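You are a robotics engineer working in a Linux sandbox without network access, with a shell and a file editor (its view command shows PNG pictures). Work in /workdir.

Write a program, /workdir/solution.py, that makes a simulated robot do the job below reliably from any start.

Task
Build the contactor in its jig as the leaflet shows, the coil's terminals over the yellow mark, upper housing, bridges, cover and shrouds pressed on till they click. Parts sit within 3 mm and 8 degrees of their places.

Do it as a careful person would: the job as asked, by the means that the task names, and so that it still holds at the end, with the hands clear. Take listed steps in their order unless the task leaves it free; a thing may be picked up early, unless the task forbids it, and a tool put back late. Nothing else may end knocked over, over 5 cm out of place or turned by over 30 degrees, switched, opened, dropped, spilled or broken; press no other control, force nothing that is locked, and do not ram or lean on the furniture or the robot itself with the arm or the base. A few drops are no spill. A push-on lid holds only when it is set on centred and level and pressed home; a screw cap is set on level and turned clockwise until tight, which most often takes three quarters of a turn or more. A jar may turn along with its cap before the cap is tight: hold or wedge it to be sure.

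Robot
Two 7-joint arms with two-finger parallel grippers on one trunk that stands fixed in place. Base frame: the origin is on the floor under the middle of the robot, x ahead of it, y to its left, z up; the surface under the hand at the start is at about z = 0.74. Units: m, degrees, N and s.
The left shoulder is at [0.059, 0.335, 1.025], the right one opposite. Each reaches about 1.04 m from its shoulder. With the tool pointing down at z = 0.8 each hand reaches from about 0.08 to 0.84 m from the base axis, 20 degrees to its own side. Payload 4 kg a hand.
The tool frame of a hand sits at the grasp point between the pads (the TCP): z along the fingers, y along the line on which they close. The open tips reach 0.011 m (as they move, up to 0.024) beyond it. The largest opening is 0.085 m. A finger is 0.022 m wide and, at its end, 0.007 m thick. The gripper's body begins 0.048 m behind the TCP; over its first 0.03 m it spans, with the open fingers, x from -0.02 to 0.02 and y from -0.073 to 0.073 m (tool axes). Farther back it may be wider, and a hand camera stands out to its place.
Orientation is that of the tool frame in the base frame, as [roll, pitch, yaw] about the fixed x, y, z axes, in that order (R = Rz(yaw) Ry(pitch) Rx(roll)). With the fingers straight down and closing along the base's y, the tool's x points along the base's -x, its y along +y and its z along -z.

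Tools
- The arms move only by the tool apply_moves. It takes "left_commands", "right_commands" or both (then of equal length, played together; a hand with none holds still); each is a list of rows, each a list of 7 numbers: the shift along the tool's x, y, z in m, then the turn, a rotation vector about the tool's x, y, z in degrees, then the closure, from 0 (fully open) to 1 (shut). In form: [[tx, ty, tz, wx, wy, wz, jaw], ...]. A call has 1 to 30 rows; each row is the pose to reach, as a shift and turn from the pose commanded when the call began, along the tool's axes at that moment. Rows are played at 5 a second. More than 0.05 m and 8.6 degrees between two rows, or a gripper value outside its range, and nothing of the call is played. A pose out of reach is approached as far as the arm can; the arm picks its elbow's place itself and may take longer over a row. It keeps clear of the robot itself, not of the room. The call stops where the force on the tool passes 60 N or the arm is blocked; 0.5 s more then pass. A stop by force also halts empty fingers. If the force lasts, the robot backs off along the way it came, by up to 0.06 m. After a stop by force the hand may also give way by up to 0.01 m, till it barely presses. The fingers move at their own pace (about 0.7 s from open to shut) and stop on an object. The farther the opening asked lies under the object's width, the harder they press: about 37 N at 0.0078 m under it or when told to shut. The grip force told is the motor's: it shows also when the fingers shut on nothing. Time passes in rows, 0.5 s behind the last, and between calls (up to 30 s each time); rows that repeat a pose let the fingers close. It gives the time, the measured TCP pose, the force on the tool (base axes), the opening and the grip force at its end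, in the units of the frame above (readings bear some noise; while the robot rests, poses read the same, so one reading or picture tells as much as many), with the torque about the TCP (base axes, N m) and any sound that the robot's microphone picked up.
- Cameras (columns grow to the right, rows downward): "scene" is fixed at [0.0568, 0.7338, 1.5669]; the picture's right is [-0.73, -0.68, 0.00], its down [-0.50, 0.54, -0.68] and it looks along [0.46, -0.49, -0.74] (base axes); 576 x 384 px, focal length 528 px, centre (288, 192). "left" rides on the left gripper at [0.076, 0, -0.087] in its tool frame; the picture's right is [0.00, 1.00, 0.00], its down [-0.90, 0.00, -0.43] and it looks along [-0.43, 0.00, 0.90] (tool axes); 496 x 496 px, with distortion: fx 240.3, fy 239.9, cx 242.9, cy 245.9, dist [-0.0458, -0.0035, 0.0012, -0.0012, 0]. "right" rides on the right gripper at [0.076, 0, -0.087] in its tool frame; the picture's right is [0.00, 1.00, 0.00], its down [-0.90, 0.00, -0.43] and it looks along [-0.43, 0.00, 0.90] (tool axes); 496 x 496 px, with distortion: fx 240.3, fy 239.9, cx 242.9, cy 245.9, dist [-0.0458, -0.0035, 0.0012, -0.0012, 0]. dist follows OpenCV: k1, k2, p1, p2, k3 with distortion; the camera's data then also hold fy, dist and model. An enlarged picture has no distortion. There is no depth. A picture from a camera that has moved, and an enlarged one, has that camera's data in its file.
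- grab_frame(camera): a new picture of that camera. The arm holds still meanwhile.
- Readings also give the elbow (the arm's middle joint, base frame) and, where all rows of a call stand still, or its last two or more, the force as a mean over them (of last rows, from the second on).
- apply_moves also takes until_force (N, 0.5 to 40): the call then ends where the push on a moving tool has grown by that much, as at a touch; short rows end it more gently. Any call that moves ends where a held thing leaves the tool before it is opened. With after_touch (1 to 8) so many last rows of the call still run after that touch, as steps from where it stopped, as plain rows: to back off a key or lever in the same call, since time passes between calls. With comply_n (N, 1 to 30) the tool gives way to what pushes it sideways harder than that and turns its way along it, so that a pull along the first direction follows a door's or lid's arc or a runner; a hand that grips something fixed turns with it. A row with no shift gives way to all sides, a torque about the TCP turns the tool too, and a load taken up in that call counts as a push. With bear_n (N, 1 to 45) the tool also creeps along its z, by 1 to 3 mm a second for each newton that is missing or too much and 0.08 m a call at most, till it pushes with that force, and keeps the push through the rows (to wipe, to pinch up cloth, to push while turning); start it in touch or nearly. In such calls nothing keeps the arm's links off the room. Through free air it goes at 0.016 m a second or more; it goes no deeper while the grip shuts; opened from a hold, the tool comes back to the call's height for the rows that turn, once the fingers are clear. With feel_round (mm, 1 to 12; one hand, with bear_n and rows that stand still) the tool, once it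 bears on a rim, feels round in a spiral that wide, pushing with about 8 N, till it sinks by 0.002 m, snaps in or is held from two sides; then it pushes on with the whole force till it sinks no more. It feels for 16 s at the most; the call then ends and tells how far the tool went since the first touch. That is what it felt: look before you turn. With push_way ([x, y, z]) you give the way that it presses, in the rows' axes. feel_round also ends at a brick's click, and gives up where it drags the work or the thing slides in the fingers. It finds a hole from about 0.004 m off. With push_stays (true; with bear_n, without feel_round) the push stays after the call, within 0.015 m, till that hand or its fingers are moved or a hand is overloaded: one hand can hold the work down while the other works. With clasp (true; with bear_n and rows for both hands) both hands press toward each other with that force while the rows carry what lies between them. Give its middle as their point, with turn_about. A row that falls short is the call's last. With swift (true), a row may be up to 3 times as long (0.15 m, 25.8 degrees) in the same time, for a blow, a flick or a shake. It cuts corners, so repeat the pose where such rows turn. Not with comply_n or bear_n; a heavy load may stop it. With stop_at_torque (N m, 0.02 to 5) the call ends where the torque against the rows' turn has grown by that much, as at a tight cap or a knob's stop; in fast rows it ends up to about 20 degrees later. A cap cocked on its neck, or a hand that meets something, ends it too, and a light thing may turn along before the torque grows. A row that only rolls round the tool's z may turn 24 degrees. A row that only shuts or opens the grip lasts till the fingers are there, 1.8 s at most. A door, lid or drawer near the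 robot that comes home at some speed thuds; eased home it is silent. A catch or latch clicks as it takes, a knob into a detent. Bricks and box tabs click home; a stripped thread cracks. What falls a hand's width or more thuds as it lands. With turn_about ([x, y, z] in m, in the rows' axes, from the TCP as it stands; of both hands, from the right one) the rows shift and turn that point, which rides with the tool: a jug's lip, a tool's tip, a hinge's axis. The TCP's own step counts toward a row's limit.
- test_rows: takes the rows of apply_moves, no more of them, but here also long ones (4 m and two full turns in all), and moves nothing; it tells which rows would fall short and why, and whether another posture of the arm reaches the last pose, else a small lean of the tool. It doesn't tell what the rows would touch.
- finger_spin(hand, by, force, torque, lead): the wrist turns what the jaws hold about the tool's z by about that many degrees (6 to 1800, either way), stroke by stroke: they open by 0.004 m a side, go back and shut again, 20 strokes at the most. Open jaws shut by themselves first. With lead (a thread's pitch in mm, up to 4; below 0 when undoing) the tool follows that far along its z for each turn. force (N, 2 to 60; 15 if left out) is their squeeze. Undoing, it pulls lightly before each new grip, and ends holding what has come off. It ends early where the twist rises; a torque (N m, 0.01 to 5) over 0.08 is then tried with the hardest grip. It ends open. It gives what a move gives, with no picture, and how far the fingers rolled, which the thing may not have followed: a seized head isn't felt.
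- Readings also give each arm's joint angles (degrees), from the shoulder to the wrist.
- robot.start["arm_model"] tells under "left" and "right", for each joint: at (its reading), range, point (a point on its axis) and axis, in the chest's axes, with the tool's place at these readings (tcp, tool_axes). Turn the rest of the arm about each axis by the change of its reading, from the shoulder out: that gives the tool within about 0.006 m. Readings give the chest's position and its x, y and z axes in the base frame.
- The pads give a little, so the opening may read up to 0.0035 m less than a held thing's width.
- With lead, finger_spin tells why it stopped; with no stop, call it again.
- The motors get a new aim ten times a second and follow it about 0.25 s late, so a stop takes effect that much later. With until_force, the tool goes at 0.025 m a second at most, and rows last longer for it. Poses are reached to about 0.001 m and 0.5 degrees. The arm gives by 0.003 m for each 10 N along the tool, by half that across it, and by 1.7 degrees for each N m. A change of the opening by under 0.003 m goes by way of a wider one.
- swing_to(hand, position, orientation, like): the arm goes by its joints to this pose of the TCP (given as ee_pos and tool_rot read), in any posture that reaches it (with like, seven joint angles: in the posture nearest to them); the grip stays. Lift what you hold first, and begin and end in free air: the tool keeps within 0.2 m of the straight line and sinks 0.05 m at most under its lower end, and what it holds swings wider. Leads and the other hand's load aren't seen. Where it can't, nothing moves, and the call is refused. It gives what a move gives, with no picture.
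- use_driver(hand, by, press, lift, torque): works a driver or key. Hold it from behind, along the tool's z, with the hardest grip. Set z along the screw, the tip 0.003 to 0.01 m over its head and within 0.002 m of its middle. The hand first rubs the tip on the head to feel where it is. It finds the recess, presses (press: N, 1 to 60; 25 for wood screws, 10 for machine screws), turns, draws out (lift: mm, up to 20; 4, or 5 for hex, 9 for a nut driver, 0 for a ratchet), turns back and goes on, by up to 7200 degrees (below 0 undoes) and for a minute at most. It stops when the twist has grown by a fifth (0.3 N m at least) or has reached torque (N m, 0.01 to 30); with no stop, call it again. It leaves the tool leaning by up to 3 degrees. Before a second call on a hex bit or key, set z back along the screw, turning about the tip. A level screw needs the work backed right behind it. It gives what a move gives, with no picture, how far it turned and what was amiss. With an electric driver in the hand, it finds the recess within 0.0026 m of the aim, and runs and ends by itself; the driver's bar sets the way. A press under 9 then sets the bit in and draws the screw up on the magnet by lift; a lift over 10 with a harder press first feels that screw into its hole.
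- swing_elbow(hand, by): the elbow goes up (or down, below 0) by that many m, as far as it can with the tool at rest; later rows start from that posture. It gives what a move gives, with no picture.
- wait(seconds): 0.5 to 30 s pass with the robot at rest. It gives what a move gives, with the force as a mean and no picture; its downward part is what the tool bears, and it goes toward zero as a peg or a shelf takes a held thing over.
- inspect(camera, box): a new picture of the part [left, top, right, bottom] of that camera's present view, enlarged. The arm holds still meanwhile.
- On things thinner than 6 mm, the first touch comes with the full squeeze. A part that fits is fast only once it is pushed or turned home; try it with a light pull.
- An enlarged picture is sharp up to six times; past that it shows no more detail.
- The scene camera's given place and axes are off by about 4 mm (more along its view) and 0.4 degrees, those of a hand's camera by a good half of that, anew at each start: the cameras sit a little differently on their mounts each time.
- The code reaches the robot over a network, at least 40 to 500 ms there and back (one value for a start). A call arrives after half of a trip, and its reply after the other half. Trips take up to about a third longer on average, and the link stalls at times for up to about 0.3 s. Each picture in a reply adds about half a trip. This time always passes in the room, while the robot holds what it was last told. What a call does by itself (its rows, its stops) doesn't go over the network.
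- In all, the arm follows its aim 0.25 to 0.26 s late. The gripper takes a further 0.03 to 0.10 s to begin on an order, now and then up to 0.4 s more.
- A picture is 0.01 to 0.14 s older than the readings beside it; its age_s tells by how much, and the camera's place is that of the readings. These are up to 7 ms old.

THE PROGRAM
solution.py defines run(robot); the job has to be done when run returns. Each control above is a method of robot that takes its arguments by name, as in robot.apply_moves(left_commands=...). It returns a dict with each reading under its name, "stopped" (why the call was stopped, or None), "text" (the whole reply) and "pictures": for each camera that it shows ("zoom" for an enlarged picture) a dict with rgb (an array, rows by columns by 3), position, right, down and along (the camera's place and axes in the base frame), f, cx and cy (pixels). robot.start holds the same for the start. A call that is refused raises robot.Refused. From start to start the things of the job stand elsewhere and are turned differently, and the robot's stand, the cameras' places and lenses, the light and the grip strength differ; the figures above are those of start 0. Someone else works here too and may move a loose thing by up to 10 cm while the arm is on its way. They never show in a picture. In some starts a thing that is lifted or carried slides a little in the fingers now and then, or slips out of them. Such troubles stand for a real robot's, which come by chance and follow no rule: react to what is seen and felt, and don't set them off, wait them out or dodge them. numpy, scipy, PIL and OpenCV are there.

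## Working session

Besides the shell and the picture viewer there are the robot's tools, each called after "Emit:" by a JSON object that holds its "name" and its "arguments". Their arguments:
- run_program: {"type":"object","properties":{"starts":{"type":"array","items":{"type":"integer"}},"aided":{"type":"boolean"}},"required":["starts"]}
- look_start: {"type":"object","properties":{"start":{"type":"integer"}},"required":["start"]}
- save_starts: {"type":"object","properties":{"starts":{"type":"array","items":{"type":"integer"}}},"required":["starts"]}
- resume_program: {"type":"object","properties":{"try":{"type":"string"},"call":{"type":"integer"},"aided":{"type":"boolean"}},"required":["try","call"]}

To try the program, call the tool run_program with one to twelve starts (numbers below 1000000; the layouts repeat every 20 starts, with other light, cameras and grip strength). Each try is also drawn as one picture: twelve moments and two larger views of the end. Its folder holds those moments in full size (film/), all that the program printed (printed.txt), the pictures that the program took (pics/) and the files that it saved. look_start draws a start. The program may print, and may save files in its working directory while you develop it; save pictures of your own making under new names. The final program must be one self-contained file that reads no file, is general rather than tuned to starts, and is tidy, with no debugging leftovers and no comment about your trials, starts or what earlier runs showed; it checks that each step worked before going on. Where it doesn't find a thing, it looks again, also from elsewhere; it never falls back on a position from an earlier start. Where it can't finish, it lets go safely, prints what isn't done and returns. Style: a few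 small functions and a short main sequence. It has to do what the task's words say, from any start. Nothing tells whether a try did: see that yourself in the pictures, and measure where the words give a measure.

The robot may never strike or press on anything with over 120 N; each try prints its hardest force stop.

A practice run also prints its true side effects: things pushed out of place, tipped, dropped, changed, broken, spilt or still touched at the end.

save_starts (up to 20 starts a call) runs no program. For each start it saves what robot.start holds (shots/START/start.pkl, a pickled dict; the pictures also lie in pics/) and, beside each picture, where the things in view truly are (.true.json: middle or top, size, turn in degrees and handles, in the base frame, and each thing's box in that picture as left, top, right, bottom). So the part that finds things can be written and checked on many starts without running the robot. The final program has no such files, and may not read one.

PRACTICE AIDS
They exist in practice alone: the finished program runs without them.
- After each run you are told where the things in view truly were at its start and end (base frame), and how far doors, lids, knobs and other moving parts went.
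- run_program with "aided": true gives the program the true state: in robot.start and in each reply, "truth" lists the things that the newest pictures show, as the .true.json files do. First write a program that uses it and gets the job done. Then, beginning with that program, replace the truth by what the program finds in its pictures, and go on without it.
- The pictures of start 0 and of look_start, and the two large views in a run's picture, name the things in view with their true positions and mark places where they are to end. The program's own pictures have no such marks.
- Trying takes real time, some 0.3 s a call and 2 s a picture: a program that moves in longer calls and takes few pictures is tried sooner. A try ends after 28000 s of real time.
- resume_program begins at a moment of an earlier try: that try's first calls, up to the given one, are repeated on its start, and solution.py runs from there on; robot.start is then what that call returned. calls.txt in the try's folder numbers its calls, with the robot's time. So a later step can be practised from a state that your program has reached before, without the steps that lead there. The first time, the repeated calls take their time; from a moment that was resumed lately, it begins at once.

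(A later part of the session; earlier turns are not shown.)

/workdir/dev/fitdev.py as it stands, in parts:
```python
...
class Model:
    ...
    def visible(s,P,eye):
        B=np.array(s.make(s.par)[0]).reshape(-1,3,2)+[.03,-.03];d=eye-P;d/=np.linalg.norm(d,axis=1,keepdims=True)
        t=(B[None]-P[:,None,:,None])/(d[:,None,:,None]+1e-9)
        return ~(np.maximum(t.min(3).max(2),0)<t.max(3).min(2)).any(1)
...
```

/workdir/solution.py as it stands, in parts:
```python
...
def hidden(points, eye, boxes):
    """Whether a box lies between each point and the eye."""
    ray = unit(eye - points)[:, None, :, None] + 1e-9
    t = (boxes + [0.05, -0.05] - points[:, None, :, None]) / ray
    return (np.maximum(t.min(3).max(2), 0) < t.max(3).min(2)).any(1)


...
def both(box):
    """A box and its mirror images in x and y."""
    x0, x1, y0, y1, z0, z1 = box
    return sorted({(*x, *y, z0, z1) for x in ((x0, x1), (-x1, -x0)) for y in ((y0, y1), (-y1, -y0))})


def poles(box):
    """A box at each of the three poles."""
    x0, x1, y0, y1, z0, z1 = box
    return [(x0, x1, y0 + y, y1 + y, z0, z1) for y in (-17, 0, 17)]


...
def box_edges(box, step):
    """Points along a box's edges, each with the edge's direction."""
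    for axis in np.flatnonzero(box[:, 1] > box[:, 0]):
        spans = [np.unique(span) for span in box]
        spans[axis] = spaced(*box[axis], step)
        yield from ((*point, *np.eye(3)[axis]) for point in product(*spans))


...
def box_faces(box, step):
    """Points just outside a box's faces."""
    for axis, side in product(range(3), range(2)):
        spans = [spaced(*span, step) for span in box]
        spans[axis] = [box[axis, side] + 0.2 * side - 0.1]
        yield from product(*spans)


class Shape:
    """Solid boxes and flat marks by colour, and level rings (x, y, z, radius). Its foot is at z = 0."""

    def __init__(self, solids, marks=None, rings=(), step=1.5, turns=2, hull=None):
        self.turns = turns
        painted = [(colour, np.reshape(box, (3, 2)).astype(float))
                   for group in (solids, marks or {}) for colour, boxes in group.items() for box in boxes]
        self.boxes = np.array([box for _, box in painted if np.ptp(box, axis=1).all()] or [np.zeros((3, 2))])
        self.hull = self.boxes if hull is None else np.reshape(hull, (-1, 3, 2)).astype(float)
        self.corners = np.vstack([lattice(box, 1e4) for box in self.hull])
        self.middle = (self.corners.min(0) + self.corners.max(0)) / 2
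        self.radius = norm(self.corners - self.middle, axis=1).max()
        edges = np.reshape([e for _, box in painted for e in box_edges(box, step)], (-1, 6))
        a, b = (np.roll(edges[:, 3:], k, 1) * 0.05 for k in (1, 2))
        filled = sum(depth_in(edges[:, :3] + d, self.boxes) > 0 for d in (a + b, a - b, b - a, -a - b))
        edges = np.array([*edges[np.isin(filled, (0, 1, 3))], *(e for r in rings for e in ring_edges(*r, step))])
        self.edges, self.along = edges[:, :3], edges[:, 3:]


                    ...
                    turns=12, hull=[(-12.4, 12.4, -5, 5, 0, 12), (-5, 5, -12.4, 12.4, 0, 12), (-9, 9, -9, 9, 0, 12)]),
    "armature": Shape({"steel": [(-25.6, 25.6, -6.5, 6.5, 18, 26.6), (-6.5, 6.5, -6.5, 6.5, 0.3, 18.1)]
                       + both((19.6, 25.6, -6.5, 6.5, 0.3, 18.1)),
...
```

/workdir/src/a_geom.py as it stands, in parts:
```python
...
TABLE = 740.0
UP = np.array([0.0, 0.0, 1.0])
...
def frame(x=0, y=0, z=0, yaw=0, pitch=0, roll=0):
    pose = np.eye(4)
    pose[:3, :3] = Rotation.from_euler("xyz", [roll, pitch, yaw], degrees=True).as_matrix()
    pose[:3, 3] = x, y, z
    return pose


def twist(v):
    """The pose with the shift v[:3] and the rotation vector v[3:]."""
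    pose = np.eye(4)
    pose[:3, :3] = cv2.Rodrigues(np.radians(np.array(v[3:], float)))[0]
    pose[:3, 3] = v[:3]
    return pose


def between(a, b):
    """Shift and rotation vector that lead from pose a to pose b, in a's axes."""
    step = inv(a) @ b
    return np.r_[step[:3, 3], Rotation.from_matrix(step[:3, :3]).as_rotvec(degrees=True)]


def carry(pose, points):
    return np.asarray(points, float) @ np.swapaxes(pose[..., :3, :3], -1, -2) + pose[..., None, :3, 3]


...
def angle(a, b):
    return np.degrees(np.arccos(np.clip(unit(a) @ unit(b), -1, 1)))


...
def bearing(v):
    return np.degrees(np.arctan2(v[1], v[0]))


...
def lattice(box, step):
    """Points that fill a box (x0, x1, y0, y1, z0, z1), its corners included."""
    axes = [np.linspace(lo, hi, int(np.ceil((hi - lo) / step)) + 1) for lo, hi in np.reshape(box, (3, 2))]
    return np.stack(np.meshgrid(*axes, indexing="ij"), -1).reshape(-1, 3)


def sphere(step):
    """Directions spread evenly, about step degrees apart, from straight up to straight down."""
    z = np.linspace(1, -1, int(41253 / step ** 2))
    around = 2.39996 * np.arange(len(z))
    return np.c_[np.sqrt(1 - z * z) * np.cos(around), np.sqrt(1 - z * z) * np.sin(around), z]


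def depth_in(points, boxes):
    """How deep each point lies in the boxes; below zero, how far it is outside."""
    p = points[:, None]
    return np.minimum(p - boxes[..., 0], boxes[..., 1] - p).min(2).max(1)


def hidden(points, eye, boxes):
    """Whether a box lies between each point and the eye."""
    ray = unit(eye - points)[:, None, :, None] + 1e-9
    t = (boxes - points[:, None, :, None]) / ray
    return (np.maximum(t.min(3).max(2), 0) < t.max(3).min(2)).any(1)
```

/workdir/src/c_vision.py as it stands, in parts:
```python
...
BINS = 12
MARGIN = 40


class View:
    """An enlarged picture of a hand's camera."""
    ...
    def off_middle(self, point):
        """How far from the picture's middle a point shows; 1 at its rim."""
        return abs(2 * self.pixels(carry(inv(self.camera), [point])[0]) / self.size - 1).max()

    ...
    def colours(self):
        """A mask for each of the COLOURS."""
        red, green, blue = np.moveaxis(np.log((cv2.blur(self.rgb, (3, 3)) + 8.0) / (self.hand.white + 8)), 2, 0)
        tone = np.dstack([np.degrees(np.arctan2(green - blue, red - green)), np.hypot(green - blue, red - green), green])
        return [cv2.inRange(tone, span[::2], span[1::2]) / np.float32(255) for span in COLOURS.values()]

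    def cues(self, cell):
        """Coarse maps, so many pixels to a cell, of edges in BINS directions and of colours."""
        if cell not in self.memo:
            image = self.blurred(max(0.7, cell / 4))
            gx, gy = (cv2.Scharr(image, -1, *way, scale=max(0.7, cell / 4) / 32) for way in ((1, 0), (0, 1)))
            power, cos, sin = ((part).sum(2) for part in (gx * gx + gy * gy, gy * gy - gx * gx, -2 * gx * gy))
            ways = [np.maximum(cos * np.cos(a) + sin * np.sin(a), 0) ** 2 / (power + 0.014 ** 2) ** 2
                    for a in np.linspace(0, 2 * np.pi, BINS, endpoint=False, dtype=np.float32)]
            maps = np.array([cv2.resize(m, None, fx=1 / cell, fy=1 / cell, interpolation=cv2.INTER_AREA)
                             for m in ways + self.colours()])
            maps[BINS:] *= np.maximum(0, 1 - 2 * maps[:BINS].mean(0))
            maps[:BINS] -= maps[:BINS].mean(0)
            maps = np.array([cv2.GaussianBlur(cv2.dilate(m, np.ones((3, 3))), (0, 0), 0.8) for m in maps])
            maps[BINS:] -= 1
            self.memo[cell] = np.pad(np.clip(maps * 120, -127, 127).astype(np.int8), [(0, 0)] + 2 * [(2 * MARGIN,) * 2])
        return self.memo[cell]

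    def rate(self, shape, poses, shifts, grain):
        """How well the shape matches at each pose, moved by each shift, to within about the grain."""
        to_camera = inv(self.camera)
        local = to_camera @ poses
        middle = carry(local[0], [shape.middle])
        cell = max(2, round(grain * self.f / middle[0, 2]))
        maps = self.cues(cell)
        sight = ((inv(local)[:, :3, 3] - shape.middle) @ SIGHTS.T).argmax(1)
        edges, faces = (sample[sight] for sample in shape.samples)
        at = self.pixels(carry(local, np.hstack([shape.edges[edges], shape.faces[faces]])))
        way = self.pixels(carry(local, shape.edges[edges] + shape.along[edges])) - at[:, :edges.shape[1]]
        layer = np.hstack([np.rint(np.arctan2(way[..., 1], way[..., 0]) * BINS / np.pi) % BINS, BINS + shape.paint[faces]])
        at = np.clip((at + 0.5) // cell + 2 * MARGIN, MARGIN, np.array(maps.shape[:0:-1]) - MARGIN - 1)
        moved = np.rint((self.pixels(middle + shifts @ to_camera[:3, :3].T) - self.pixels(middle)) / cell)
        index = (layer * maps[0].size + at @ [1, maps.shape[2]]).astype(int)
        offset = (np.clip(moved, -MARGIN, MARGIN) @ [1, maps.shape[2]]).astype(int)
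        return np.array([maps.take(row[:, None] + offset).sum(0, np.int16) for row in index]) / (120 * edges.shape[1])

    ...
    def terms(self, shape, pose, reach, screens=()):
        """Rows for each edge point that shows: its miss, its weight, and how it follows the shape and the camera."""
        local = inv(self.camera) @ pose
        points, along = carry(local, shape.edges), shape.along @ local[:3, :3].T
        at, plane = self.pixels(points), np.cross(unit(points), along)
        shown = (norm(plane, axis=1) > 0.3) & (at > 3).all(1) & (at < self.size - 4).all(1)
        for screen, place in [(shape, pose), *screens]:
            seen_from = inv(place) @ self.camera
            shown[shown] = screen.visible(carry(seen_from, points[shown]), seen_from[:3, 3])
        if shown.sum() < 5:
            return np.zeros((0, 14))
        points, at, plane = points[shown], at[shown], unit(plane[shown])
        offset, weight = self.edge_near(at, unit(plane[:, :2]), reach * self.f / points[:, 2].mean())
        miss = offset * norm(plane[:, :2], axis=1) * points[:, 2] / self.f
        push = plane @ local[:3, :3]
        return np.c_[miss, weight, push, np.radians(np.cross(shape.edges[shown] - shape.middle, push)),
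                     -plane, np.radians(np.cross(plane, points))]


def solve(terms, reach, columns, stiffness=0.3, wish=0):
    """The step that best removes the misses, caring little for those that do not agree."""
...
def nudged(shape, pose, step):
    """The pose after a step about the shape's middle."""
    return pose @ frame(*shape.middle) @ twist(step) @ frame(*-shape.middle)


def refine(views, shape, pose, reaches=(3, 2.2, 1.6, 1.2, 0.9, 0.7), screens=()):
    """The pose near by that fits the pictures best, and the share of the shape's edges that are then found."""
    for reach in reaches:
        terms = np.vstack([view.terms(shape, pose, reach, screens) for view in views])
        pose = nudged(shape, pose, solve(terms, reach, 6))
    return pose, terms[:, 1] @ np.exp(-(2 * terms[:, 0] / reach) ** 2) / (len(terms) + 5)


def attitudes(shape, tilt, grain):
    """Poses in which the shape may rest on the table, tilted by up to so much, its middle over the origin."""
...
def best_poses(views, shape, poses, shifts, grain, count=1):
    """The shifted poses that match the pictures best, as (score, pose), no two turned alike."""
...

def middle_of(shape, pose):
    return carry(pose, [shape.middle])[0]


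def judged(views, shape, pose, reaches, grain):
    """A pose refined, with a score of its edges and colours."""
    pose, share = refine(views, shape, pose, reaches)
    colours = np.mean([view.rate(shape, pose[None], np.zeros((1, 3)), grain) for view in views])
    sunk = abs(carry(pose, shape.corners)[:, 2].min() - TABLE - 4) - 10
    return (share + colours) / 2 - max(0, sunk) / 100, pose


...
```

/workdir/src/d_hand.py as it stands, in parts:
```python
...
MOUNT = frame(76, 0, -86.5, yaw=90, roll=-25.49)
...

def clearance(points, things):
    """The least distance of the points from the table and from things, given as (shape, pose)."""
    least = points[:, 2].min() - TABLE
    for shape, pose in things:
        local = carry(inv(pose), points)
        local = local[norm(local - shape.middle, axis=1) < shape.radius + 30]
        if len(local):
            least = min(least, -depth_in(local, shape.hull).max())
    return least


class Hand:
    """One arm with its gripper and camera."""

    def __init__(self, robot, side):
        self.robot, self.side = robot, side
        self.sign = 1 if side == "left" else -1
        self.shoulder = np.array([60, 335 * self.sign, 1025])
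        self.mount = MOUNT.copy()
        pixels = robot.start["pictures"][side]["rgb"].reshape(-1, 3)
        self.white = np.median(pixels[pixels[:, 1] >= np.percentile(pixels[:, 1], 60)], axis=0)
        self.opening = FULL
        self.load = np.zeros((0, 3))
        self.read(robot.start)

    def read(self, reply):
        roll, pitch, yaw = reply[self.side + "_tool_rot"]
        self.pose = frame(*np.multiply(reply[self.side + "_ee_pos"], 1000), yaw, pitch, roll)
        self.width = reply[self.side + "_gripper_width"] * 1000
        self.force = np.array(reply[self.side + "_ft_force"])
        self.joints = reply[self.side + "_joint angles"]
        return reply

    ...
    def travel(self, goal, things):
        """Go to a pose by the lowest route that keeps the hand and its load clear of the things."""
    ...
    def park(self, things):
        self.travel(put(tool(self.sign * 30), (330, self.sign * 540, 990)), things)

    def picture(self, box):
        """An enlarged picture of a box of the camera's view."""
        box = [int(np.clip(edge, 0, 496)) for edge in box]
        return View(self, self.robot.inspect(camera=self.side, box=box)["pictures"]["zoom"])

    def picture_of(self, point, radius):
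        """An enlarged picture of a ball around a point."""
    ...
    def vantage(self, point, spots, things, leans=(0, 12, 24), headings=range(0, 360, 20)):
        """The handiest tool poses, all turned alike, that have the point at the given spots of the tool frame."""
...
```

View /workdir/pics/m.png

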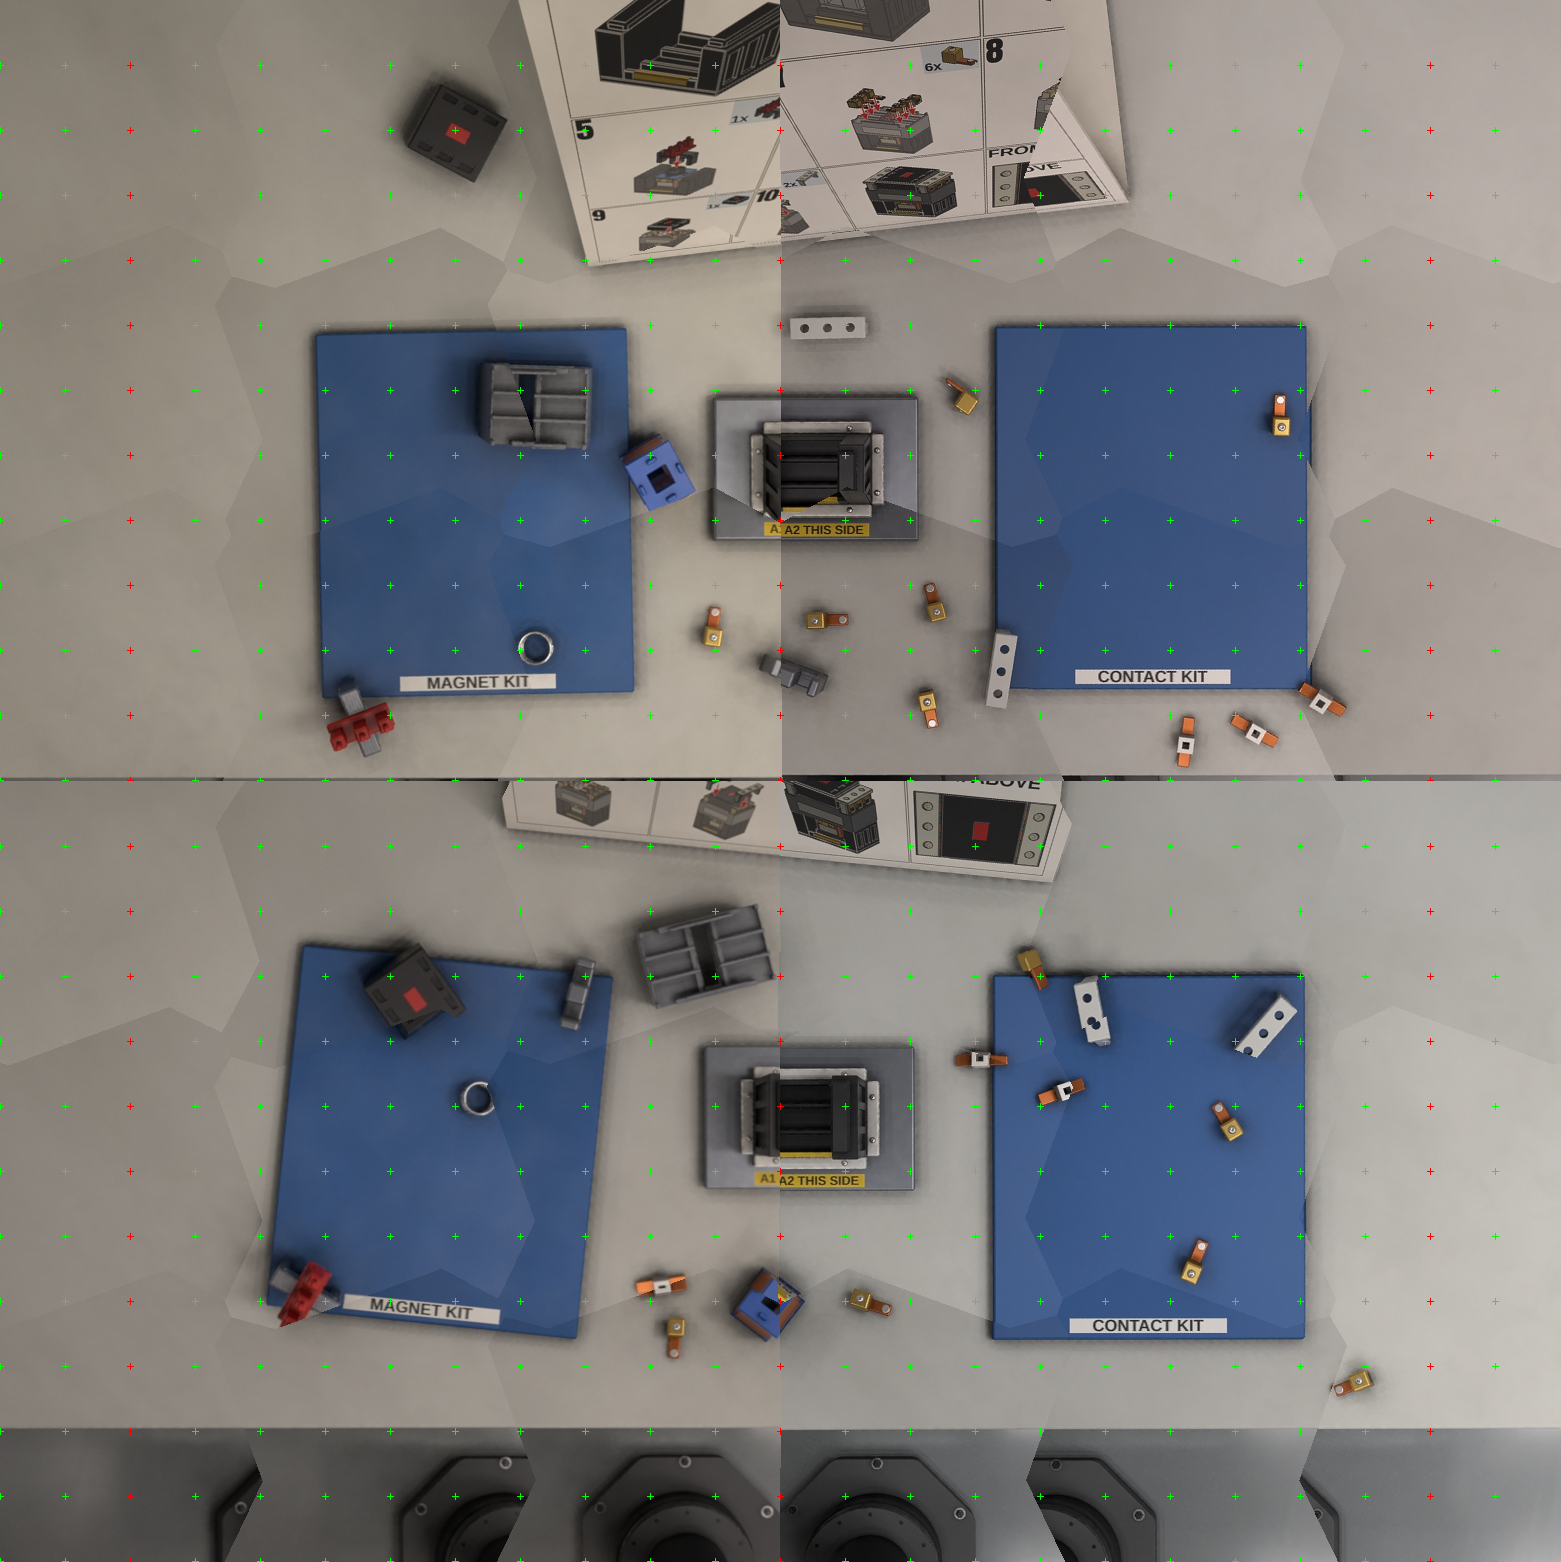

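```bash
cd /workdir && cat > src/b_shapes.py <<'E'
# ------------------------------------------------------------------ models

SIGHTS = sphere(14)
COLOURS = {  # hue, saturation and brightness, each from and to, as against the table
    "black": (-180, 180, 0, 0.45, -9, -0.7), "steel": (-180, 180, 0, 0.4, -1.4, 0.7),
    "white": (-180, 180, 0, 0.3, -0.5, 9), "blue": (-150, -95, 0.3, 9, -9, 9), "red": (-25, 22, 0.45, 9, -9, 9),
    "copper": (20, 62, 0.3, 9, -9, 9), "brass": (55, 100, 0.3, 9, -9, 9), "yellow": (60, 100, 0.5, 9, -9, 9)}


def both(box):
    """A box and its mirror images in x and y."""
    x0, x1, y0, y1, z0, z1 = box
    return sorted({(*x, *y, z0, z1) for x in ((x0, x1), (-x1, -x0)) for y in ((y0, y1), (-y1, -y0))})


def poles(box):
    """A box at each of the three poles."""
    x0, x1, y0, y1, z0, z1 = box
    return [(x0, x1, y0 + y, y1 + y, z0, z1) for y in (-17, 0, 17)]


def spaced(low, high, step):
    return np.linspace(low, high, 2 * max(1, round((high - low) / step)) + 1)[1::2]


def box_edges(box, step):
    """Points along a box's edges, each with the edge's direction."""
    for axis in np.flatnonzero(box[:, 1] > box[:, 0]):
        spans = [np.unique(span) for span in box]
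        spans[axis] = spaced(*box[axis], step)
        yield from ((*point, *np.eye(3)[axis]) for point in product(*spans))


def ring_edges(x, y, z, radius, step):
    for a in spaced(0, 2 * np.pi, min(0.6, step / radius)):
        yield x + radius * np.cos(a), y + radius * np.sin(a), z, -np.sin(a), np.cos(a), 0


def box_faces(box, step):
    """Points just outside a box's faces."""
    for axis, side in product(range(3), range(2)):
        spans = [spaced(*span, step) for span in box]
        spans[axis] = [box[axis, side] + 0.2 * side - 0.1]
        if np.delete(np.ptp(box, axis=1), axis).all():
            yield from product(*spans)


def painted(groups):
    return [(list(COLOURS).index(colour), np.reshape(box, (3, 2)).astype(float))
            for colour, boxes in groups.items() for box in boxes]


class Shape:
    """Solid boxes and flat marks by colour, and level rings (x, y, z, radius). Its foot is at z = 0.

    It looks the same so many turns round; the hull is what a hand must keep clear of.
    """

    def __init__(self, solids, marks=None, rings=(), step=1.5, turns=2, hull=None):
        solids, marks = painted(solids), painted(marks or {})
        self.turns = turns
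        self.boxes = np.array([box for _, box in solids] or [np.zeros((3, 2))])
        self.hull = self.boxes if hull is None else np.reshape(hull, (-1, 3, 2)).astype(float)
        self.corners = np.vstack([lattice(box, 1e4) for box in self.hull])
        self.bounds = np.c_[self.corners.min(0), self.corners.max(0)]
        self.middle = self.bounds.mean(1)
        self.radius = norm(self.corners - self.middle, axis=1).max()
        edges = np.array([edge for _, box in solids + marks for edge in box_edges(box, step)])
        a, b = (np.roll(edges[:, 3:], k, 1) * 0.05 for k in (1, 2))
        filled = sum(depth_in(edges[:, :3] + d, self.boxes) > 0 for d in (a + b, a - b, b - a, -a - b))
        edges = np.array([*edges[np.isin(filled, (0, 1, 3))], *(e for r in rings for e in ring_edges(*r, step))])
        self.edges, self.along = edges[:, :3], edges[:, 3:]
        faces = np.array([(*point, colour) for colour, box in solids + marks for point in box_faces(box, 2 * step)])
        for colour, box in marks:
            faces[depth_in(faces[:, :3], box[None]) > -0.35, 3] = colour
        self.faces, self.paint = faces[:, :3], faces[:, 3].astype(int)

    @cached_property
    def samples(self):
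        """For each of the SIGHTS, some edge points and some face points of each colour that show from there."""
        def some(weights, count):
            return np.searchsorted(np.cumsum(weights), spaced(0, weights.sum(), weights.sum() / count))

        edges, faces = [], []
        for sight in SIGHTS:
            eye = self.middle + sight * (200 + 2 * self.radius)
            edges.append(some(~hidden(self.edges, eye, self.boxes) & (abs(self.along @ sight) < 0.9), 67))
            shown = ~hidden(self.faces, eye, self.boxes)
            faces.append(some(shown / np.sqrt(np.bincount(self.paint, shown) + 1)[self.paint], 29))
        return np.array(edges), np.array(faces)


STAND = {"steel": [(-79, 79, -54.4, 54.4, -10, 0)],
         "white": both((-44.1, 44.1, 28.5, 37.7, 0, 5.9)) + both((44.5, 53.5, -28.2, 28.2, 0, 5.9))}
LOWER = {"black": [(-43.9, 43.9, -27.8, 27.8, 0, 4)] + both((27, 43.9, -27.8, 27.8, 0, 45.6))
         + both((27, 39.6, -24, 24, 45.6, 49.3)) + both((-27, 27, 8.8, 11, 0, 8.8))
         + both((-27, 27, 24.5, 27.8, 0, 13.6))}
SHAPES = {
    "leaflet": Shape({"white": [(-210, 210, 0, 308, -3, 0)]},
                     {"white": [(x, x + 100, y, y + 89, 0.1, 0.1) for x in (-200, -100, 0, 100) for y in (10, 99, 188)],
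                      "black": [(123, 178, 22, 78, 0.1, 0.1), (25, 75, 25, 75, 0.1, 0.1)]},
                     step=9, turns=1, hull=[(-210, 210, 0, 308, -130, 0)]),
    "mat": Shape({"blue": [(-120, 120, -140, 140, 0, 8)]}, {"white": [(-60, 60, -136, -125, 8.1, 8.1)]}, step=6, turns=1),
    "base": Shape({**STAND, **LOWER}, {"yellow": [(-42.1, 42.1, -52.1, -42.1, 0.1, 0.1),
                                                  (-20.2, 20.2, -27.8, -24.5, 13.7, 13.7)]}, step=2.5, turns=1),
    "core": Shape({"steel": [(-25.8, 25.8, -6.7, 6.7, 0, 9.1), (-6.7, 6.7, -6.7, 6.7, 9, 29.5)]
                   + both((19.2, 25.8, -6.7, 6.7, 9, 29.5))}),
    "bobbin": Shape({"blue": [(-17.9, 17.9, -21, 21, 0, 3)] + both((7.7, 17.9, -7.7, 7.7, 26.8, 29.8))
                     + both((-17.9, 17.9, 7.7, 21, 26.8, 29.8)) + both((13.6, 16.9, -3.8, 3.8, 29.8, 31.9))
                     + both((-3.8, 3.8, 13.6, 16.9, 29.8, 31.9)),
                     "copper": [(-17.2, 17.2, -16.9, 16.9, 3, 26.8)],
                     "yellow": [(-13.2, 13.2, -23.1, -16.9, 19.6, 28.4)]}, turns=1),
    "spring": Shape({}, {"steel": both((8, 8.4, 8, 8.4, 11.4, 11.4))},
                    [(0, 0, z, radius) for z in (0.8, 11.2) for radius in (10.9, 12.4)], turns=12,
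                    hull=[(-12.4, 12.4, -5, 5, 0, 12), (-5, 5, -12.4, 12.4, 0, 12), (-9, 9, -9, 9, 0, 12)]),
    "armature": Shape({"steel": [(-25.6, 25.6, -6.5, 6.5, 18, 26.6), (-6.5, 6.5, -6.5, 6.5, 0.3, 18.1)]
                       + both((19.6, 25.6, -6.5, 6.5, 0.3, 18.1)),
                       "red": [(-8, 8, -22.4, 22.4, 26.6, 31.6)] + poles((-4.5, 4.5, -4.8, 4.8, 31.6, 45.3))
                       + poles((-1.6, 1.6, -1.6, 1.6, 45.3, 52.3))}),
    "housing": Shape({"steel": both((5.8, 44, -24.3, 24.3, 0, 30.6)) + both((-44, 44, 24.3, 28, 0, 30.6))
                      + both((7.3, 44, 7, 10, 30.6, 35.8)) + both((-29.5, 29.5, 24.3, 28, 30.6, 37.2))
                      + both((-22.4, 22.4, 23.8, 25.4, 37.2, 41.2)) + both((41.4, 44, 24.3, 28, 30.6, 35.9))
                      + both((8.1, 11.3, -24.3, 24.3, 30.6, 33.4)) + both((42.7, 44, -24.3, 24.3, 30.6, 33.4))},
                     {"white": both((-31.2, 31.2, 28.1, 28.1, 6, 22.3))}, step=2.5),
    "contact": Shape({"brass": [(-6.8, 6.8, -5.9, 5.9, 0, 14.4)], "copper": [(6.8, 23.2, -4.3, 4.3, 0, 2.4)]},
                     {"black": [(-6.9, -6.9, -3.9, 3.9, 3.7, 10.6)]},
                     [(0, 0, 14.6, 2.6), (19.2, 0, 3.9, 3.1)], step=1, turns=1),
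    "bridge": Shape({"white": both((2.6, 6, -2.6, 2.6, 0, 13.2)) + both((-6, 6, 2.6, 6, 0, 13.2)),
                     "copper": both((6, 19.5, -4.3, 4.3, 1.4, 3.6))}, step=1),
    "cover": Shape({"black": [(-26.3, 26.3, -27.8, 27.8, 0, 21.8)]},
                   {"red": [(-5.1, 5.1, -8.1, 8.1, 21.9, 21.9)],
                    "black": poles((18.2, 22, -5, 5, 21.9, 21.9)) + poles((-22, -18.2, -5, 5, 21.9, 21.9))}),
    "shroud": Shape({"white": [(-8, 8, -27.9, 27.9, 18.4, 22.7)] + both((-5, 5, 25, 27.3, 0, 18.4))},
                    rings=[(0, y, 22.8, 3.3) for y in (-17, 0, 17)]),
}


class Thing:
    """A shape at a pose."""

    def __init__(self, name, pose, score=0):
        self.name, self.shape, self.pose, self.score = name, SHAPES[name], pose, score

    @property
    def middle(self):
        return carry(self.pose, [self.shape.middle])[0]

    @property
    def tilt(self):
        return angle(self.pose[:3, 2], UP)

    def depth_of(self, points):
        """How deep points lie in the box round the thing."""
        return depth_in(carry(inv(self.pose), points), self.shape.bounds[None])


E
python - <<'E'
s=open('/workdir/src/a_geom.py').read()
s=s.replace("(boxes - points","(boxes + [0.05, -0.05] - points")
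open('/workdir/src/a_geom.py','w').write(s)
s=open('/workdir/src/c_vision.py').read()
s=s.replace('''        for screen, place in [(shape, pose), *screens]:
            seen_from = inv(place) @ self.camera
            shown[shown] = screen.visible(carry(seen_from, points[shown]), seen_from[:3, 3])
''','''        for boxes, place in [(shape.boxes, pose), *screens]:
            seen_from = inv(place) @ self.camera
            shown[shown] = ~hidden(carry(seen_from, points[shown]), seen_from[:3, 3], boxes)
''')
s=s.replace('''            maps[BINS:] -= 1
''','''            maps[BINS:] = 2 * maps[BINS:] - 2
''').replace("np.clip(maps * 120, -127, 127).astype(np.int8)","np.int8(maps * 60)").replace("/ (120 * edges","/ (60 * edges")
a=s.index('def middle_of')
s=s[:a]+'''def judged(views, name, pose, reaches, screens=()):
    """The thing that fits the pictures near a pose, scored by its edges and colours."""
    shape = SHAPES[name]
    pose, share = refine(views, shape, pose, reaches, screens)
    match = np.mean([view.rate(shape, pose[None], np.zeros((1, 3)), reaches[-1]) for view in views])
    return Thing(name, pose, (share + match) / 2)


def ranked(things):
    return sorted(things, key=lambda thing: -thing.score)


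def scan_large(views, name, turns, places, grain):
    """Likely poses of something that spans several pictures, given its turns and places 25 mm apart."""
    shifts = lattice((-10, 10, -10, 10, 0, 0), grain)
    found = []
    for place in places:
        near = sorted(views, key=lambda view: view.off_middle(place))[:4]
        (score, pose), = best_poses(near, SHAPES[name], frame(*place) @ turns, shifts, grain)
        found.append(Thing(name, pose, score))
    return ranked(found)


def scan(tiles, name, places, tilt, count):
    """Likely poses of a part in pictures from high up, given places 40 mm apart."""
    def search(place, turns):
        tile = min(tiles, key=lambda view: view.off_middle(place))
        return *best_poses([tile], shape, frame(*place[:2]) @ turns, shifts, 1.4)[0], place, tile

    shape, shifts = SHAPES[name], lattice((-19.5, 19.5, -19.5, 19.5, 4, 4), 2.8)
    upright, tilted = attitudes(shape, 0, 1.6), attitudes(shape, tilt, 1.6)
    rough = sorted((search(place, upright) for place in places), key=lambda found: -found[0])
    closer = [search(place, tilted) for _, _, place, _ in rough[:count]]
    return ranked(judged([tile], name, pose, (3, 2.2, 1.6, 1.2, 1.0)) for _, pose, _, tile in closer)


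def pin_down(views, name, point, tilt):
    """The pose of a part that lies within about 10 mm of a point, from close pictures."""
    shape = SHAPES[name]
    grain = max(1.0, shape.radius / 30)
    shifts = lattice((-11, 11, -11, 11, -1, 9), 2 * grain)
    starts = best_poses(views, shape, frame(*point[:2]) @ attitudes(shape, tilt, grain), shifts, grain, 6)
    return ranked(judged(views, name, pose, CLOSE) for _, pose in starts)[0]


def calibrate(hand, views, jig):
    """Correct the hand camera's place from pictures of the jig, and give the jig as this hand sees it."""
    for reach in (5, 4, 3, 2, 1.5, 1, 1, 0.7, 0.7):
        step = solve(np.vstack([view.terms(jig.shape, jig.pose, reach) for view in views]), reach, 12)
        jig, hand.mount = Thing(jig.name, nudged(jig.shape, jig.pose, step[:6])), hand.mount @ twist(step[6:])
    return judged(views, jig.name, jig.pose, CLOSE[-2:])


'''
s=s.replace("MARGIN = 40\n","MARGIN = 40\nCLOSE = (3, 2.2, 1.6, 1.2, 0.9, 0.7, 0.6)\n").replace("reaches=(3, 2.2, 1.6, 1.2, 0.9, 0.7), screens","reaches=CLOSE, screens")
open('/workdir/src/c_vision.py','w').write(s)
s=open('/workdir/src/d_hand.py').read()
a=s.index('def clearance');b=s.index('class Hand')
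s=s[:a]+'''def clearance(points, things):
    """The least distance of the points from the table and the things, as far as it is under 30 mm."""
    least = points[:, 2].min() - TABLE
    for thing in things:
        near = points[thing.depth_of(points) > -30]
        if len(near):
            least = min(least, -depth_in(carry(inv(thing.pose), near), thing.shape.hull).max())
    return least


'''+s[b:]
s=s.replace("        self.mount = MOUNT.copy()\n","        self.mount, self.bias = MOUNT, np.zeros(3)\n")
s=s.replace('''frame(*np.multiply(reply[self.side + "_ee_pos"], 1000), yaw''','''frame(*np.multiply(reply[self.side + "_ee_pos"], 1000) + self.bias, yaw''')
open('/workdir/src/d_hand.py','w').write(s)
E
cat > src/e_bench.py <<'E'
# ------------------------------------------------------------------ the bench

# The loose parts, the plainest to see first: how many there are, and how far they may lie tilted.
KIT = {"armature": (1, 18), "bobbin": (1, 18), "cover": (1, 18), "housing": (1, 18), "bridge": (3, 60),
       "contact": (6, 180), "spring": (1, 30), "shroud": (2, 18), "core": (1, 18)}


class Bench:
    """What stands on the table, as far as the hands have seen it."""

    def __init__(self, robot):
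        self.hands = [Hand(robot, "left"), Hand(robot, "right")]
        self.furniture, self.built, self.loose = [], [], []

    def things(self, but=None):
        return [thing for thing in self.furniture + self.built + self.loose if thing is not but]

    def use(self, hand):
        """Get the other hand out of this one's way."""
        for other in self.hands:
            if other is not hand:
                other.park(self.things())
        return hand

    def tile(self, hand, x, y):
        """A picture of a patch of the table from above the leaflet's height."""
        point = np.array([x, y, TABLE])
        poses = hand.vantage(point, [(52, 0, 315)], self.things(), headings=range(-60, 61, 20))
        if poses is None:
            return []
        hand.travel(poses[0], self.things())
        return [hand.picture_of(point, 160)]

    def survey(self):
        """Pictures of the whole table, and one wide picture of the far side from each hand."""
        tiles, wide = [], []
        for hand in self.hands:
            self.use(hand)
            for row, y in enumerate((525, 315, 105)):
                for x in (360, 560, 760)[::(-1) ** row]:
                    tiles += self.tile(hand, x, y * hand.sign)
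            wide.append(hand.picture([0, 0, 496, 496]))
        return tiles, wide

    def vacant(self, points, margin):
        """Which points lie no deeper than the margin within the leaflet, the jig or a part."""
        return np.all([thing.depth_of(points) < margin for thing in self.things() if thing.name != "mat"], axis=0)

    def find_furniture(self, tiles, wide):
        def facing(roll, step):
            return np.array([frame(yaw=yaw, roll=roll) for yaw in np.arange(-116, -63, step)])

        places = lattice((550, 950, -400, 400, TABLE, TABLE), 25)
        self.furniture = scan_large(wide, "leaflet", facing(60.5, 2), places, 5)[:1]
        mats = scan_large(tiles, "mat", facing(0, 2), lattice((375, 750, -500, 500, TABLE, TABLE), 25), 4)
        for mat in mats[0], next(mat for mat in mats if norm(mat.middle - mats[0].middle) > 300):
            self.furniture.append(Thing("mat", refine(tiles, mat.shape, mat.pose, (6, 4, 3, 2))[0]))
        places = lattice((400, 720, -280, 280, TABLE, TABLE), 40)
        self.built = scan(tiles, "base", places, 0, 3)[:1]

    def calibrate(self, hand):
        """Look at the jig from several sides, and make the hand's measures agree with those of the other."""
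        jig, views = self.built[0], []
        ahead = bearing(jig.middle - hand.shoulder)
        for turn, lean, spot in (-90, 0, (-10, 0, 130)), (0, 18, (20, 0, 130)), (90, 0, (20, 0, 130)), (90, 22, (70, 20, 130)):
            headings = ahead + turn * hand.sign + np.array([-15, 0, 15])
            for pose in hand.vantage(jig.middle, [spot], self.things(), (lean, lean + 8, lean + 16), headings) or []:
                hand.travel(pose, self.things())
                views.append(hand.picture_of(jig.middle, 90))
        return calibrate(hand, views, jig)

    def find_parts(self, tiles, wanted, places):
        """Add the wanted parts that show in the tiles near the places."""
        for name, count in wanted.items():
            for part in scan(tiles, name, places[self.vacant(places, 10)], KIT[name][1], 8 + 6 * count):
                if count and part.score > 0.25 and self.vacant([part.middle], -3)[0] and not self.on_label(part):
                    self.loose.append(part)
                    count -= 1

    def on_label(self, part):
        """Whether a poor match is only a mat's label."""
        spots = [carry(inv(mat.pose), [part.middle])[0] for mat in self.furniture[1:]]
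        return part.score < 0.6 and part.name in ("core", "shroud") and any(
            abs(x) < 62 and abs(y + 130) < 12 for x, y, _ in spots)

    def look_at(self, hand, part):
        """Two close pictures of a part, from different sides."""
        farther = 1 + max(0, part.shape.radius - 35) / 60
        poses = hand.vantage(part.middle, [(15, 65, 85 * farther), (70, -60, 90 * farther)], self.things())
        views = []
        for pose in poses or []:
            hand.travel(pose, self.things())
            views.append(hand.picture_of(part.middle, part.shape.radius + 18))
        return views


E
cat > dev/collect.py <<'E'
import json,time
LOG=[];TAG=[0];TRUE={};_vi=View.__init__
def _v(s,hand,pic):
    _vi(s,hand,pic);LOG.append(dict(tag=TAG[0],side=hand.side,tool=hand.pose.tolist()))
View.__init__=_v
NAME={'magnet core':'core','blue bobbin':'bobbin','return spring':'spring','red armature':'armature','fixed contact':'contact','upper housing':'housing','contact bridge':'bridge','arc cover':'cover','terminal shroud':'shroud','lower housing':'base'}
def show(t): return f"{t.name} {t.score:.2f} ({t.middle[0]:.1f} {t.middle[1]:.1f} {t.middle[2]:.1f}) yaw {bearing(t.pose[:3,0]):.1f} tilt {t.tilt:.1f}"
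def run(robot):
    for t in robot.start.get('truth',[]): TRUE[(t['name'],tuple(t['centre']))]=t
    B=Bench(robot)
    try:
        TAG[0]='survey';B.hands[0].park([]);tiles,wide=B.survey();t=time.time()
        B.find_furniture(tiles,wide);print(*map(show,B.things()),time.time()-t,sep='\n')
        TAG[0]='cal'
        for h in B.hands[::-1]:
            B.use(h);j=B.calibrate(h);print(show(j),np.round(between(MOUNT,h.mount),2));B.built=[j]
        t=time.time();B.find_parts(tiles,{n:k[0] for n,k in KIT.items()},lattice((260,900,-620,620,TABLE+10,TABLE+10),40));print(time.time()-t)
        for h in B.hands:
            B.use(h)
            for p in sorted(B.loose,key=lambda t:t.middle[1]*h.sign):
                if (p.middle[1]>0)!=(h.sign>0): continue
                TAG[0]=[p.name,p.middle.tolist()];vs=B.look_at(h,p);t=time.time()
                if not vs: print('no view',show(p));continue
                q=pin_down(vs,p.name,p.middle,KIT[p.name][1])
                tt=[t for (n,c),t in TRUE.items() if NAME.get(n)==p.name and norm(np.array(c)*1000-q.middle)<15]
                print(f'{p.score:.2f}',show(q),[(np.round(q.middle-np.array(t['centre'])*1000,1).tolist(),t['yaw'],t.get('tilt')) for t in tt])
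    finally:
        json.dump(dict(log=LOG,true=list(TRUE.values())),open('log.json','w'))
E
sed -i 's/^        self.travel(put(tool(self.sign \* 30), (330, self.sign \* 540, 990)), things)/        rest = put(tool(self.sign * 30), (330, self.sign * 540, 1050))\n        if norm(between(self.pose, rest)) > 20:\n            self.travel(rest, things)/' src/d_hand.py
cat src/[a-e]_*.py dev/collect.py > solution.py; python -c "import solution"; head -c 600 shots/0/pics/000_scene.true.json
```

```text
{"time_s": 0.0, "things": [{"name": "magnet core", "centre": [0.689, 0.266, 0.763], "size": [0.052, 0.014, 0.03], "yaw": 168.0, "tilt": 0, "foot_top_z": [0.748, 0.778], "box": [211, 168, 230, 194]}, {"name": "blue bobbin", "centre": [0.406, 0.173, 0.756], "size": [0.036, 0.045, 0.033], "yaw": -59.0, "tilt": 0, "foot_top_z": [0.74, 0.773], "box": [339, 216, 365, 242]}, {"name": "return spring", "centre": [0.572, 0.586, 0.746], "size": [0.025, 0.025, 0.012], "yaw": -179.0, "tilt": 0, "foot_top_z": [0.74, 0.752], "box": [121, 309, 137, 325]}, {"name": "red armature", "centre": [0.365, 0.346, 0.76
```

Emit:
{"name": "run_program", "arguments": {"starts": [0,5], "aided": true}}

```text
start 0: the program ran to its end; ended at 269 s after 131 calls; force stops 0; side effects: none; picture: runs/009_start0/film.png
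truly, at the start (base frame, m): magnet core middle [0.689, 0.266, 0.763], turned 168.0 degrees; blue bobbin middle [0.406, 0.173, 0.756], turned -59.0 degrees; return spring middle [0.572, 0.586, 0.746], turned -179.0 degrees; red armature middle [0.365, 0.346, 0.766], turned -141.0 degrees; fixed contact middle [0.497, 0.182, 0.747], turned 140.0 degrees; fixed contact middle [0.388, -0.222, 0.747], turned -161.0 degrees; fixed contact middle [0.516, -0.324, 0.747], turned 144.0 degrees; fixed contact middle [0.697, 0.051, 0.747], turned 41.0 degrees; fixed contact middle [0.652, -0.216, 0.755], turned -167.0 degrees; fixed contact middle [0.432, 0.005, 0.755], turned 98.0 degrees; upper housing middle [0.574, 0.275, 0.768], turned 141.0 degrees; contact bridge middle [0.569, -0.228, 0.755], turned -36.0 degrees; contact bridge middle [0.46, 0.108, 0.747], turned 12.0 degrees; contact bridge middle [0.536, -0.007, 0.751], turned 144.0 degrees; arc cover middle [0.622, 0.518, 0.757], turned 9.0 degrees; terminal shroud middle [0.628, -0.02, 0.755], turned -26.0 degrees
truly, at the end (base frame, m): magnet core middle [0.689, 0.266, 0.763], turned 168.0 degrees; blue bobbin middle [0.406, 0.173, 0.756], turned -59.0 degrees; return spring middle [0.572, 0.586, 0.746], turned -179.0 degrees; red armature middle [0.365, 0.346, 0.766], turned -141.0 degrees; fixed contact middle [0.497, 0.182, 0.747], turned 140.0 degrees; fixed contact middle [0.388, -0.222, 0.747], turned -161.0 degrees; fixed contact middle [0.516, -0.324, 0.747], turned 144.0 degrees; fixed contact middle [0.697, 0.051, 0.747], turned 41.0 degrees; fixed contact middle [0.652, -0.216, 0.755], turned -167.0 degrees; fixed contact middle [0.432, 0.005, 0.755], turned 98.0 degrees; upper housing middle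 [0.574, 0.275, 0.768], turned 141.0 degrees; contact bridge middle [0.569, -0.228, 0.755], turned -36.0 degrees; contact bridge middle [0.46, 0.108, 0.747], turned 12.0 degrees; contact bridge middle [0.536, -0.007, 0.751], turned 144.0 degrees; arc cover middle [0.622, 0.518, 0.757], turned 9.0 degrees; terminal shroud middle [0.628, -0.02, 0.755], turned -26.0 degrees
leaflet 0.14 (911.1 216.6 842.0) yaw -98.0 tilt 60.5
mat 0.00 (561.9 -136.3 744.9) yaw -90.1 tilt 0.3
mat 0.00 (562.0 391.2 742.7) yaw -89.8 tilt 0.3
base 0.62 (591.7 127.2 770.3) yaw -89.8 tilt 0.2
15.77049207687378
base 0.59 (590.0 125.0 769.5) yaw -89.8 tilt 0.2 [ 0.02  0.51  2.56 -0.14  0.01 -0.31]
base 0.59 (589.9 125.2 769.0) yaw -89.5 tilt 0.1 [-2.23  2.51  2.19  0.1   0.49 -0.15]
31.8822283744812
0.41 contact 0.36 (432.0 4.8 755.8) yaw -138.2 tilt 88.7 [([0.0, -0.2, 0.8], 98.0, 90)]
0.44 contact 0.34 (696.9 50.8 746.4) yaw -139.4 tilt 0.5 [([-0.1, -0.2, -0.6], 41.0, 0)]
0.66 bridge 0.49 (458.8 108.1 747.5) yaw 12.9 tilt 0.3 [([-1.2, 0.1, 0.5], 12.0, 0)]
0.52 bobbin 0.49 (406.2 173.4 756.5) yaw -58.1 tilt 0.3 [([0.2, 0.4, 0.5], -59.0, 0)]
0.56 contact 0.44 (496.7 182.3 748.7) yaw -43.1 tilt 4.9 [([-0.3, 0.3, 1.7], 140.0, 0)]
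0.29 housing 0.13 (596.4 205.5 770.3) yaw -11.4 tilt 15.7 []
0.49 armature 0.43 (364.4 345.7 766.1) yaw 40.3 tilt 0.6 [([-0.6, -0.3, 0.1], -141.0, 0)]
0.54 core 0.27 (851.9 432.9 771.3) yaw -99.3 tilt 18.9 []
0.63 cover 0.53 (621.1 517.8 756.2) yaw -170.8 tilt 11.4 [([-0.9, -0.2, -0.8], 9.0, 11)]
0.59 spring 0.46 (572.3 586.7 748.4) yaw 16.6 tilt 1.2 [([0.3, 0.7, 2.4], -179.0, 0)]
0.59 bridge 0.59 (535.7 -6.5 751.5) yaw -35.5 tilt 14.8 [([-0.3, 0.5, 0.5], 144.0, 15)]
0.71 shroud 0.51 (628.2 -20.2 755.3) yaw 154.1 tilt 8.6 [([0.2, -0.2, 0.3], -26.0, 9)]
0.76 shroud 0.54 (630.0 -154.3 760.5) yaw -75.9 tilt 0.7 []
0.51 contact 0.39 (652.6 -215.8 755.0) yaw 14.0 tilt 2.8 [([0.6, 0.2, 0.0], -167.0, 0)]
0.54 contact 0.46 (388.9 -221.5 749.6) yaw 19.8 tilt 9.2 [([0.9, 0.5, 2.6], -161.0, 0)]
0.58 bridge 0.58 (569.3 -227.9 754.9) yaw 144.2 tilt 1.0 [([0.3, 0.1, -0.1], -36.0, 0)]
0.51 contact 0.50 (516.8 -324.7 747.8) yaw -35.8 tilt 1.8 [([0.8, -0.7, 0.8], 144.0, 0)]

start 5: the program ran to its end; ended at 333 s after 135 calls; force stops 0; side effects: none; picture: runs/009_start5/film.png
truly, at the start (base frame, m): magnet core middle [0.687, 0.152, 0.763], turned 165.0 degrees; blue bobbin middle [0.446, 0.006, 0.756], turned 52.0 degrees; return spring middle [0.603, 0.231, 0.754], turned 104.0 degrees; red armature middle [0.463, 0.36, 0.774], turned 59.0 degrees; fixed contact middle [0.588, -0.344, 0.755], turned -150.0 degrees; fixed contact middle [0.447, -0.072, 0.747], turned 72.0 degrees; fixed contact middle [0.483, -0.321, 0.755], turned 157.0 degrees; fixed contact middle [0.42, 0.078, 0.747], turned -3.0 degrees; fixed contact middle [0.704, -0.196, 0.749], turned 22.0 degrees; fixed contact middle [0.385, -0.441, 0.747], turned -70.0 degrees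; upper housing middle [0.713, 0.059, 0.76], turned 104.0 degrees; contact bridge middle [0.46, 0.088, 0.747], turned 98.0 degrees; contact bridge middle [0.61, -0.218, 0.755], turned 109.0 degrees; contact bridge middle [0.635, -0.155, 0.751], turned -91.0 degrees; arc cover middle [0.687, 0.28, 0.759], turned 125.0 degrees; terminal shroud middle [0.673, -0.247, 0.759], turned 101.0 degrees
truly, at the end (base frame, m): magnet core middle [0.687, 0.152, 0.763], turned 165.0 degrees; blue bobbin middle [0.446, 0.006, 0.756], turned 52.0 degrees; return spring middle [0.603, 0.231, 0.754], turned 104.0 degrees; red armature middle [0.463, 0.36, 0.774], turned 59.0 degrees; fixed contact middle [0.588, -0.344, 0.755], turned -150.0 degrees; fixed contact middle [0.447, -0.072, 0.747], turned 72.0 degrees; fixed contact middle [0.42, 0.078, 0.747], turned -3.0 degrees; fixed contact middle [0.704, -0.196, 0.749], turned 22.0 degrees; fixed contact middle [0.385, -0.441, 0.747], turned -70.0 degrees; upper housing middle [0.713, 0.059, 0.76], turned 104.0 degrees; contact bridge middle [0.46, 0.088, 0.747], turned 98.0 degrees; contact bridge middle [0.61, -0.218, 0.755], turned 109.0 degrees; contact bridge middle [0.635, -0.155, 0.751], turned -91.0 degrees; arc cover middle [0.687, 0.28, 0.759], turned 125.0 degrees; terminal shroud middle [0.673, -0.247, 0.759], turned 101.0 degrees; terminal shroud middle [0.664, -0.37, 0.759], turned -131.0 degrees
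leaflet 0.16 (922.1 -9.2 842.0) yaw -94.0 tilt 60.5
mat 0.00 (559.3 -283.7 744.7) yaw -90.2 tilt 1.9
mat 0.00 (571.9 263.0 740.8) yaw -96.0 tilt 1.2
base 0.64 (590.8 -22.9 772.8) yaw -89.7 tilt 0.4
15.400563955307007
base 0.56 (589.7 -24.6 769.6) yaw -90.4 tilt 0.3 [ 2.7  -0.97  2.51  0.   -0.32  0.48]
base 0.56 (589.9 -24.8 770.3) yaw -90.0 tilt 0.1 [ 2.39  1.78  0.28 -0.08 -0.01  0.18]
34.66520571708679
0.48 bobbin 0.45 (446.1 6.3 757.1) yaw 51.8 tilt 1.0 [([0.1, 0.3, 1.1], 52.0, 0)]
0.30 housing 0.26 (731.5 66.1 763.5) yaw -74.1 tilt 7.6 []
0.48 contact 0.46 (419.8 77.6 748.6) yaw 178.0 tilt 1.7 [([-0.2, -0.4, 1.6], -3.0, 0)]
0.54 bridge 0.53 (460.2 87.8 747.6) yaw -82.2 tilt 0.1 [([0.2, -0.2, 0.6], 98.0, 0)]
0.55 spring 0.54 (603.5 230.7 755.2) yaw 19.4 tilt 0.7 [([0.5, -0.3, 1.2], 104.0, 0)]
0.54 cover 0.55 (687.2 280.3 758.5) yaw -54.5 tilt 0.8 [([0.2, 0.3, -0.5], 125.0, 0)]
0.49 armature 0.44 (463.4 359.7 775.0) yaw 59.7 tilt 1.1 [([0.4, -0.3, 1.0], 59.0, 0)]
0.55 core 0.26 (794.7 -59.7 760.2) yaw 80.0 tilt 11.7 []
0.53 contact 0.40 (447.2 -71.3 749.2) yaw -108.7 tilt 2.0 [([0.2, 0.7, 2.2], 72.0, 0)]
0.52 bridge 0.52 (635.2 -155.6 751.1) yaw 89.0 tilt 14.2 [([0.2, -0.6, 0.1], -91.0, 14)]
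0.59 contact 0.41 (705.1 -195.7 748.6) yaw -159.2 tilt 116.8 [([1.1, 0.3, -0.4], 22.0, 123)]
0.51 bridge 0.40 (610.4 -217.5 756.8) yaw 110.3 tilt 5.8 [([0.4, 0.5, 1.8], 109.0, 0)]
0.65 shroud 0.57 (673.1 -246.6 758.7) yaw 100.2 tilt 1.5 [([0.1, 0.4, -0.3], 101.0, 0)]
0.58 contact 0.32 (483.0 -321.2 754.9) yaw -26.0 tilt 8.3 [([0.0, -0.2, -0.1], 157.0, 0)]
0.60 contact 0.37 (588.5 -343.9 755.7) yaw 30.8 tilt 3.2 [([0.5, 0.1, 0.7], -150.0, 0)]
0.74 shroud 0.53 (664.3 -369.2 760.2) yaw 48.2 tilt 3.6 []
0.52 contact 0.44 (384.7 -441.5 747.3) yaw 109.9 tilt 2.3 [([-0.3, -0.5, 0.3], -70.0, 0)]
```

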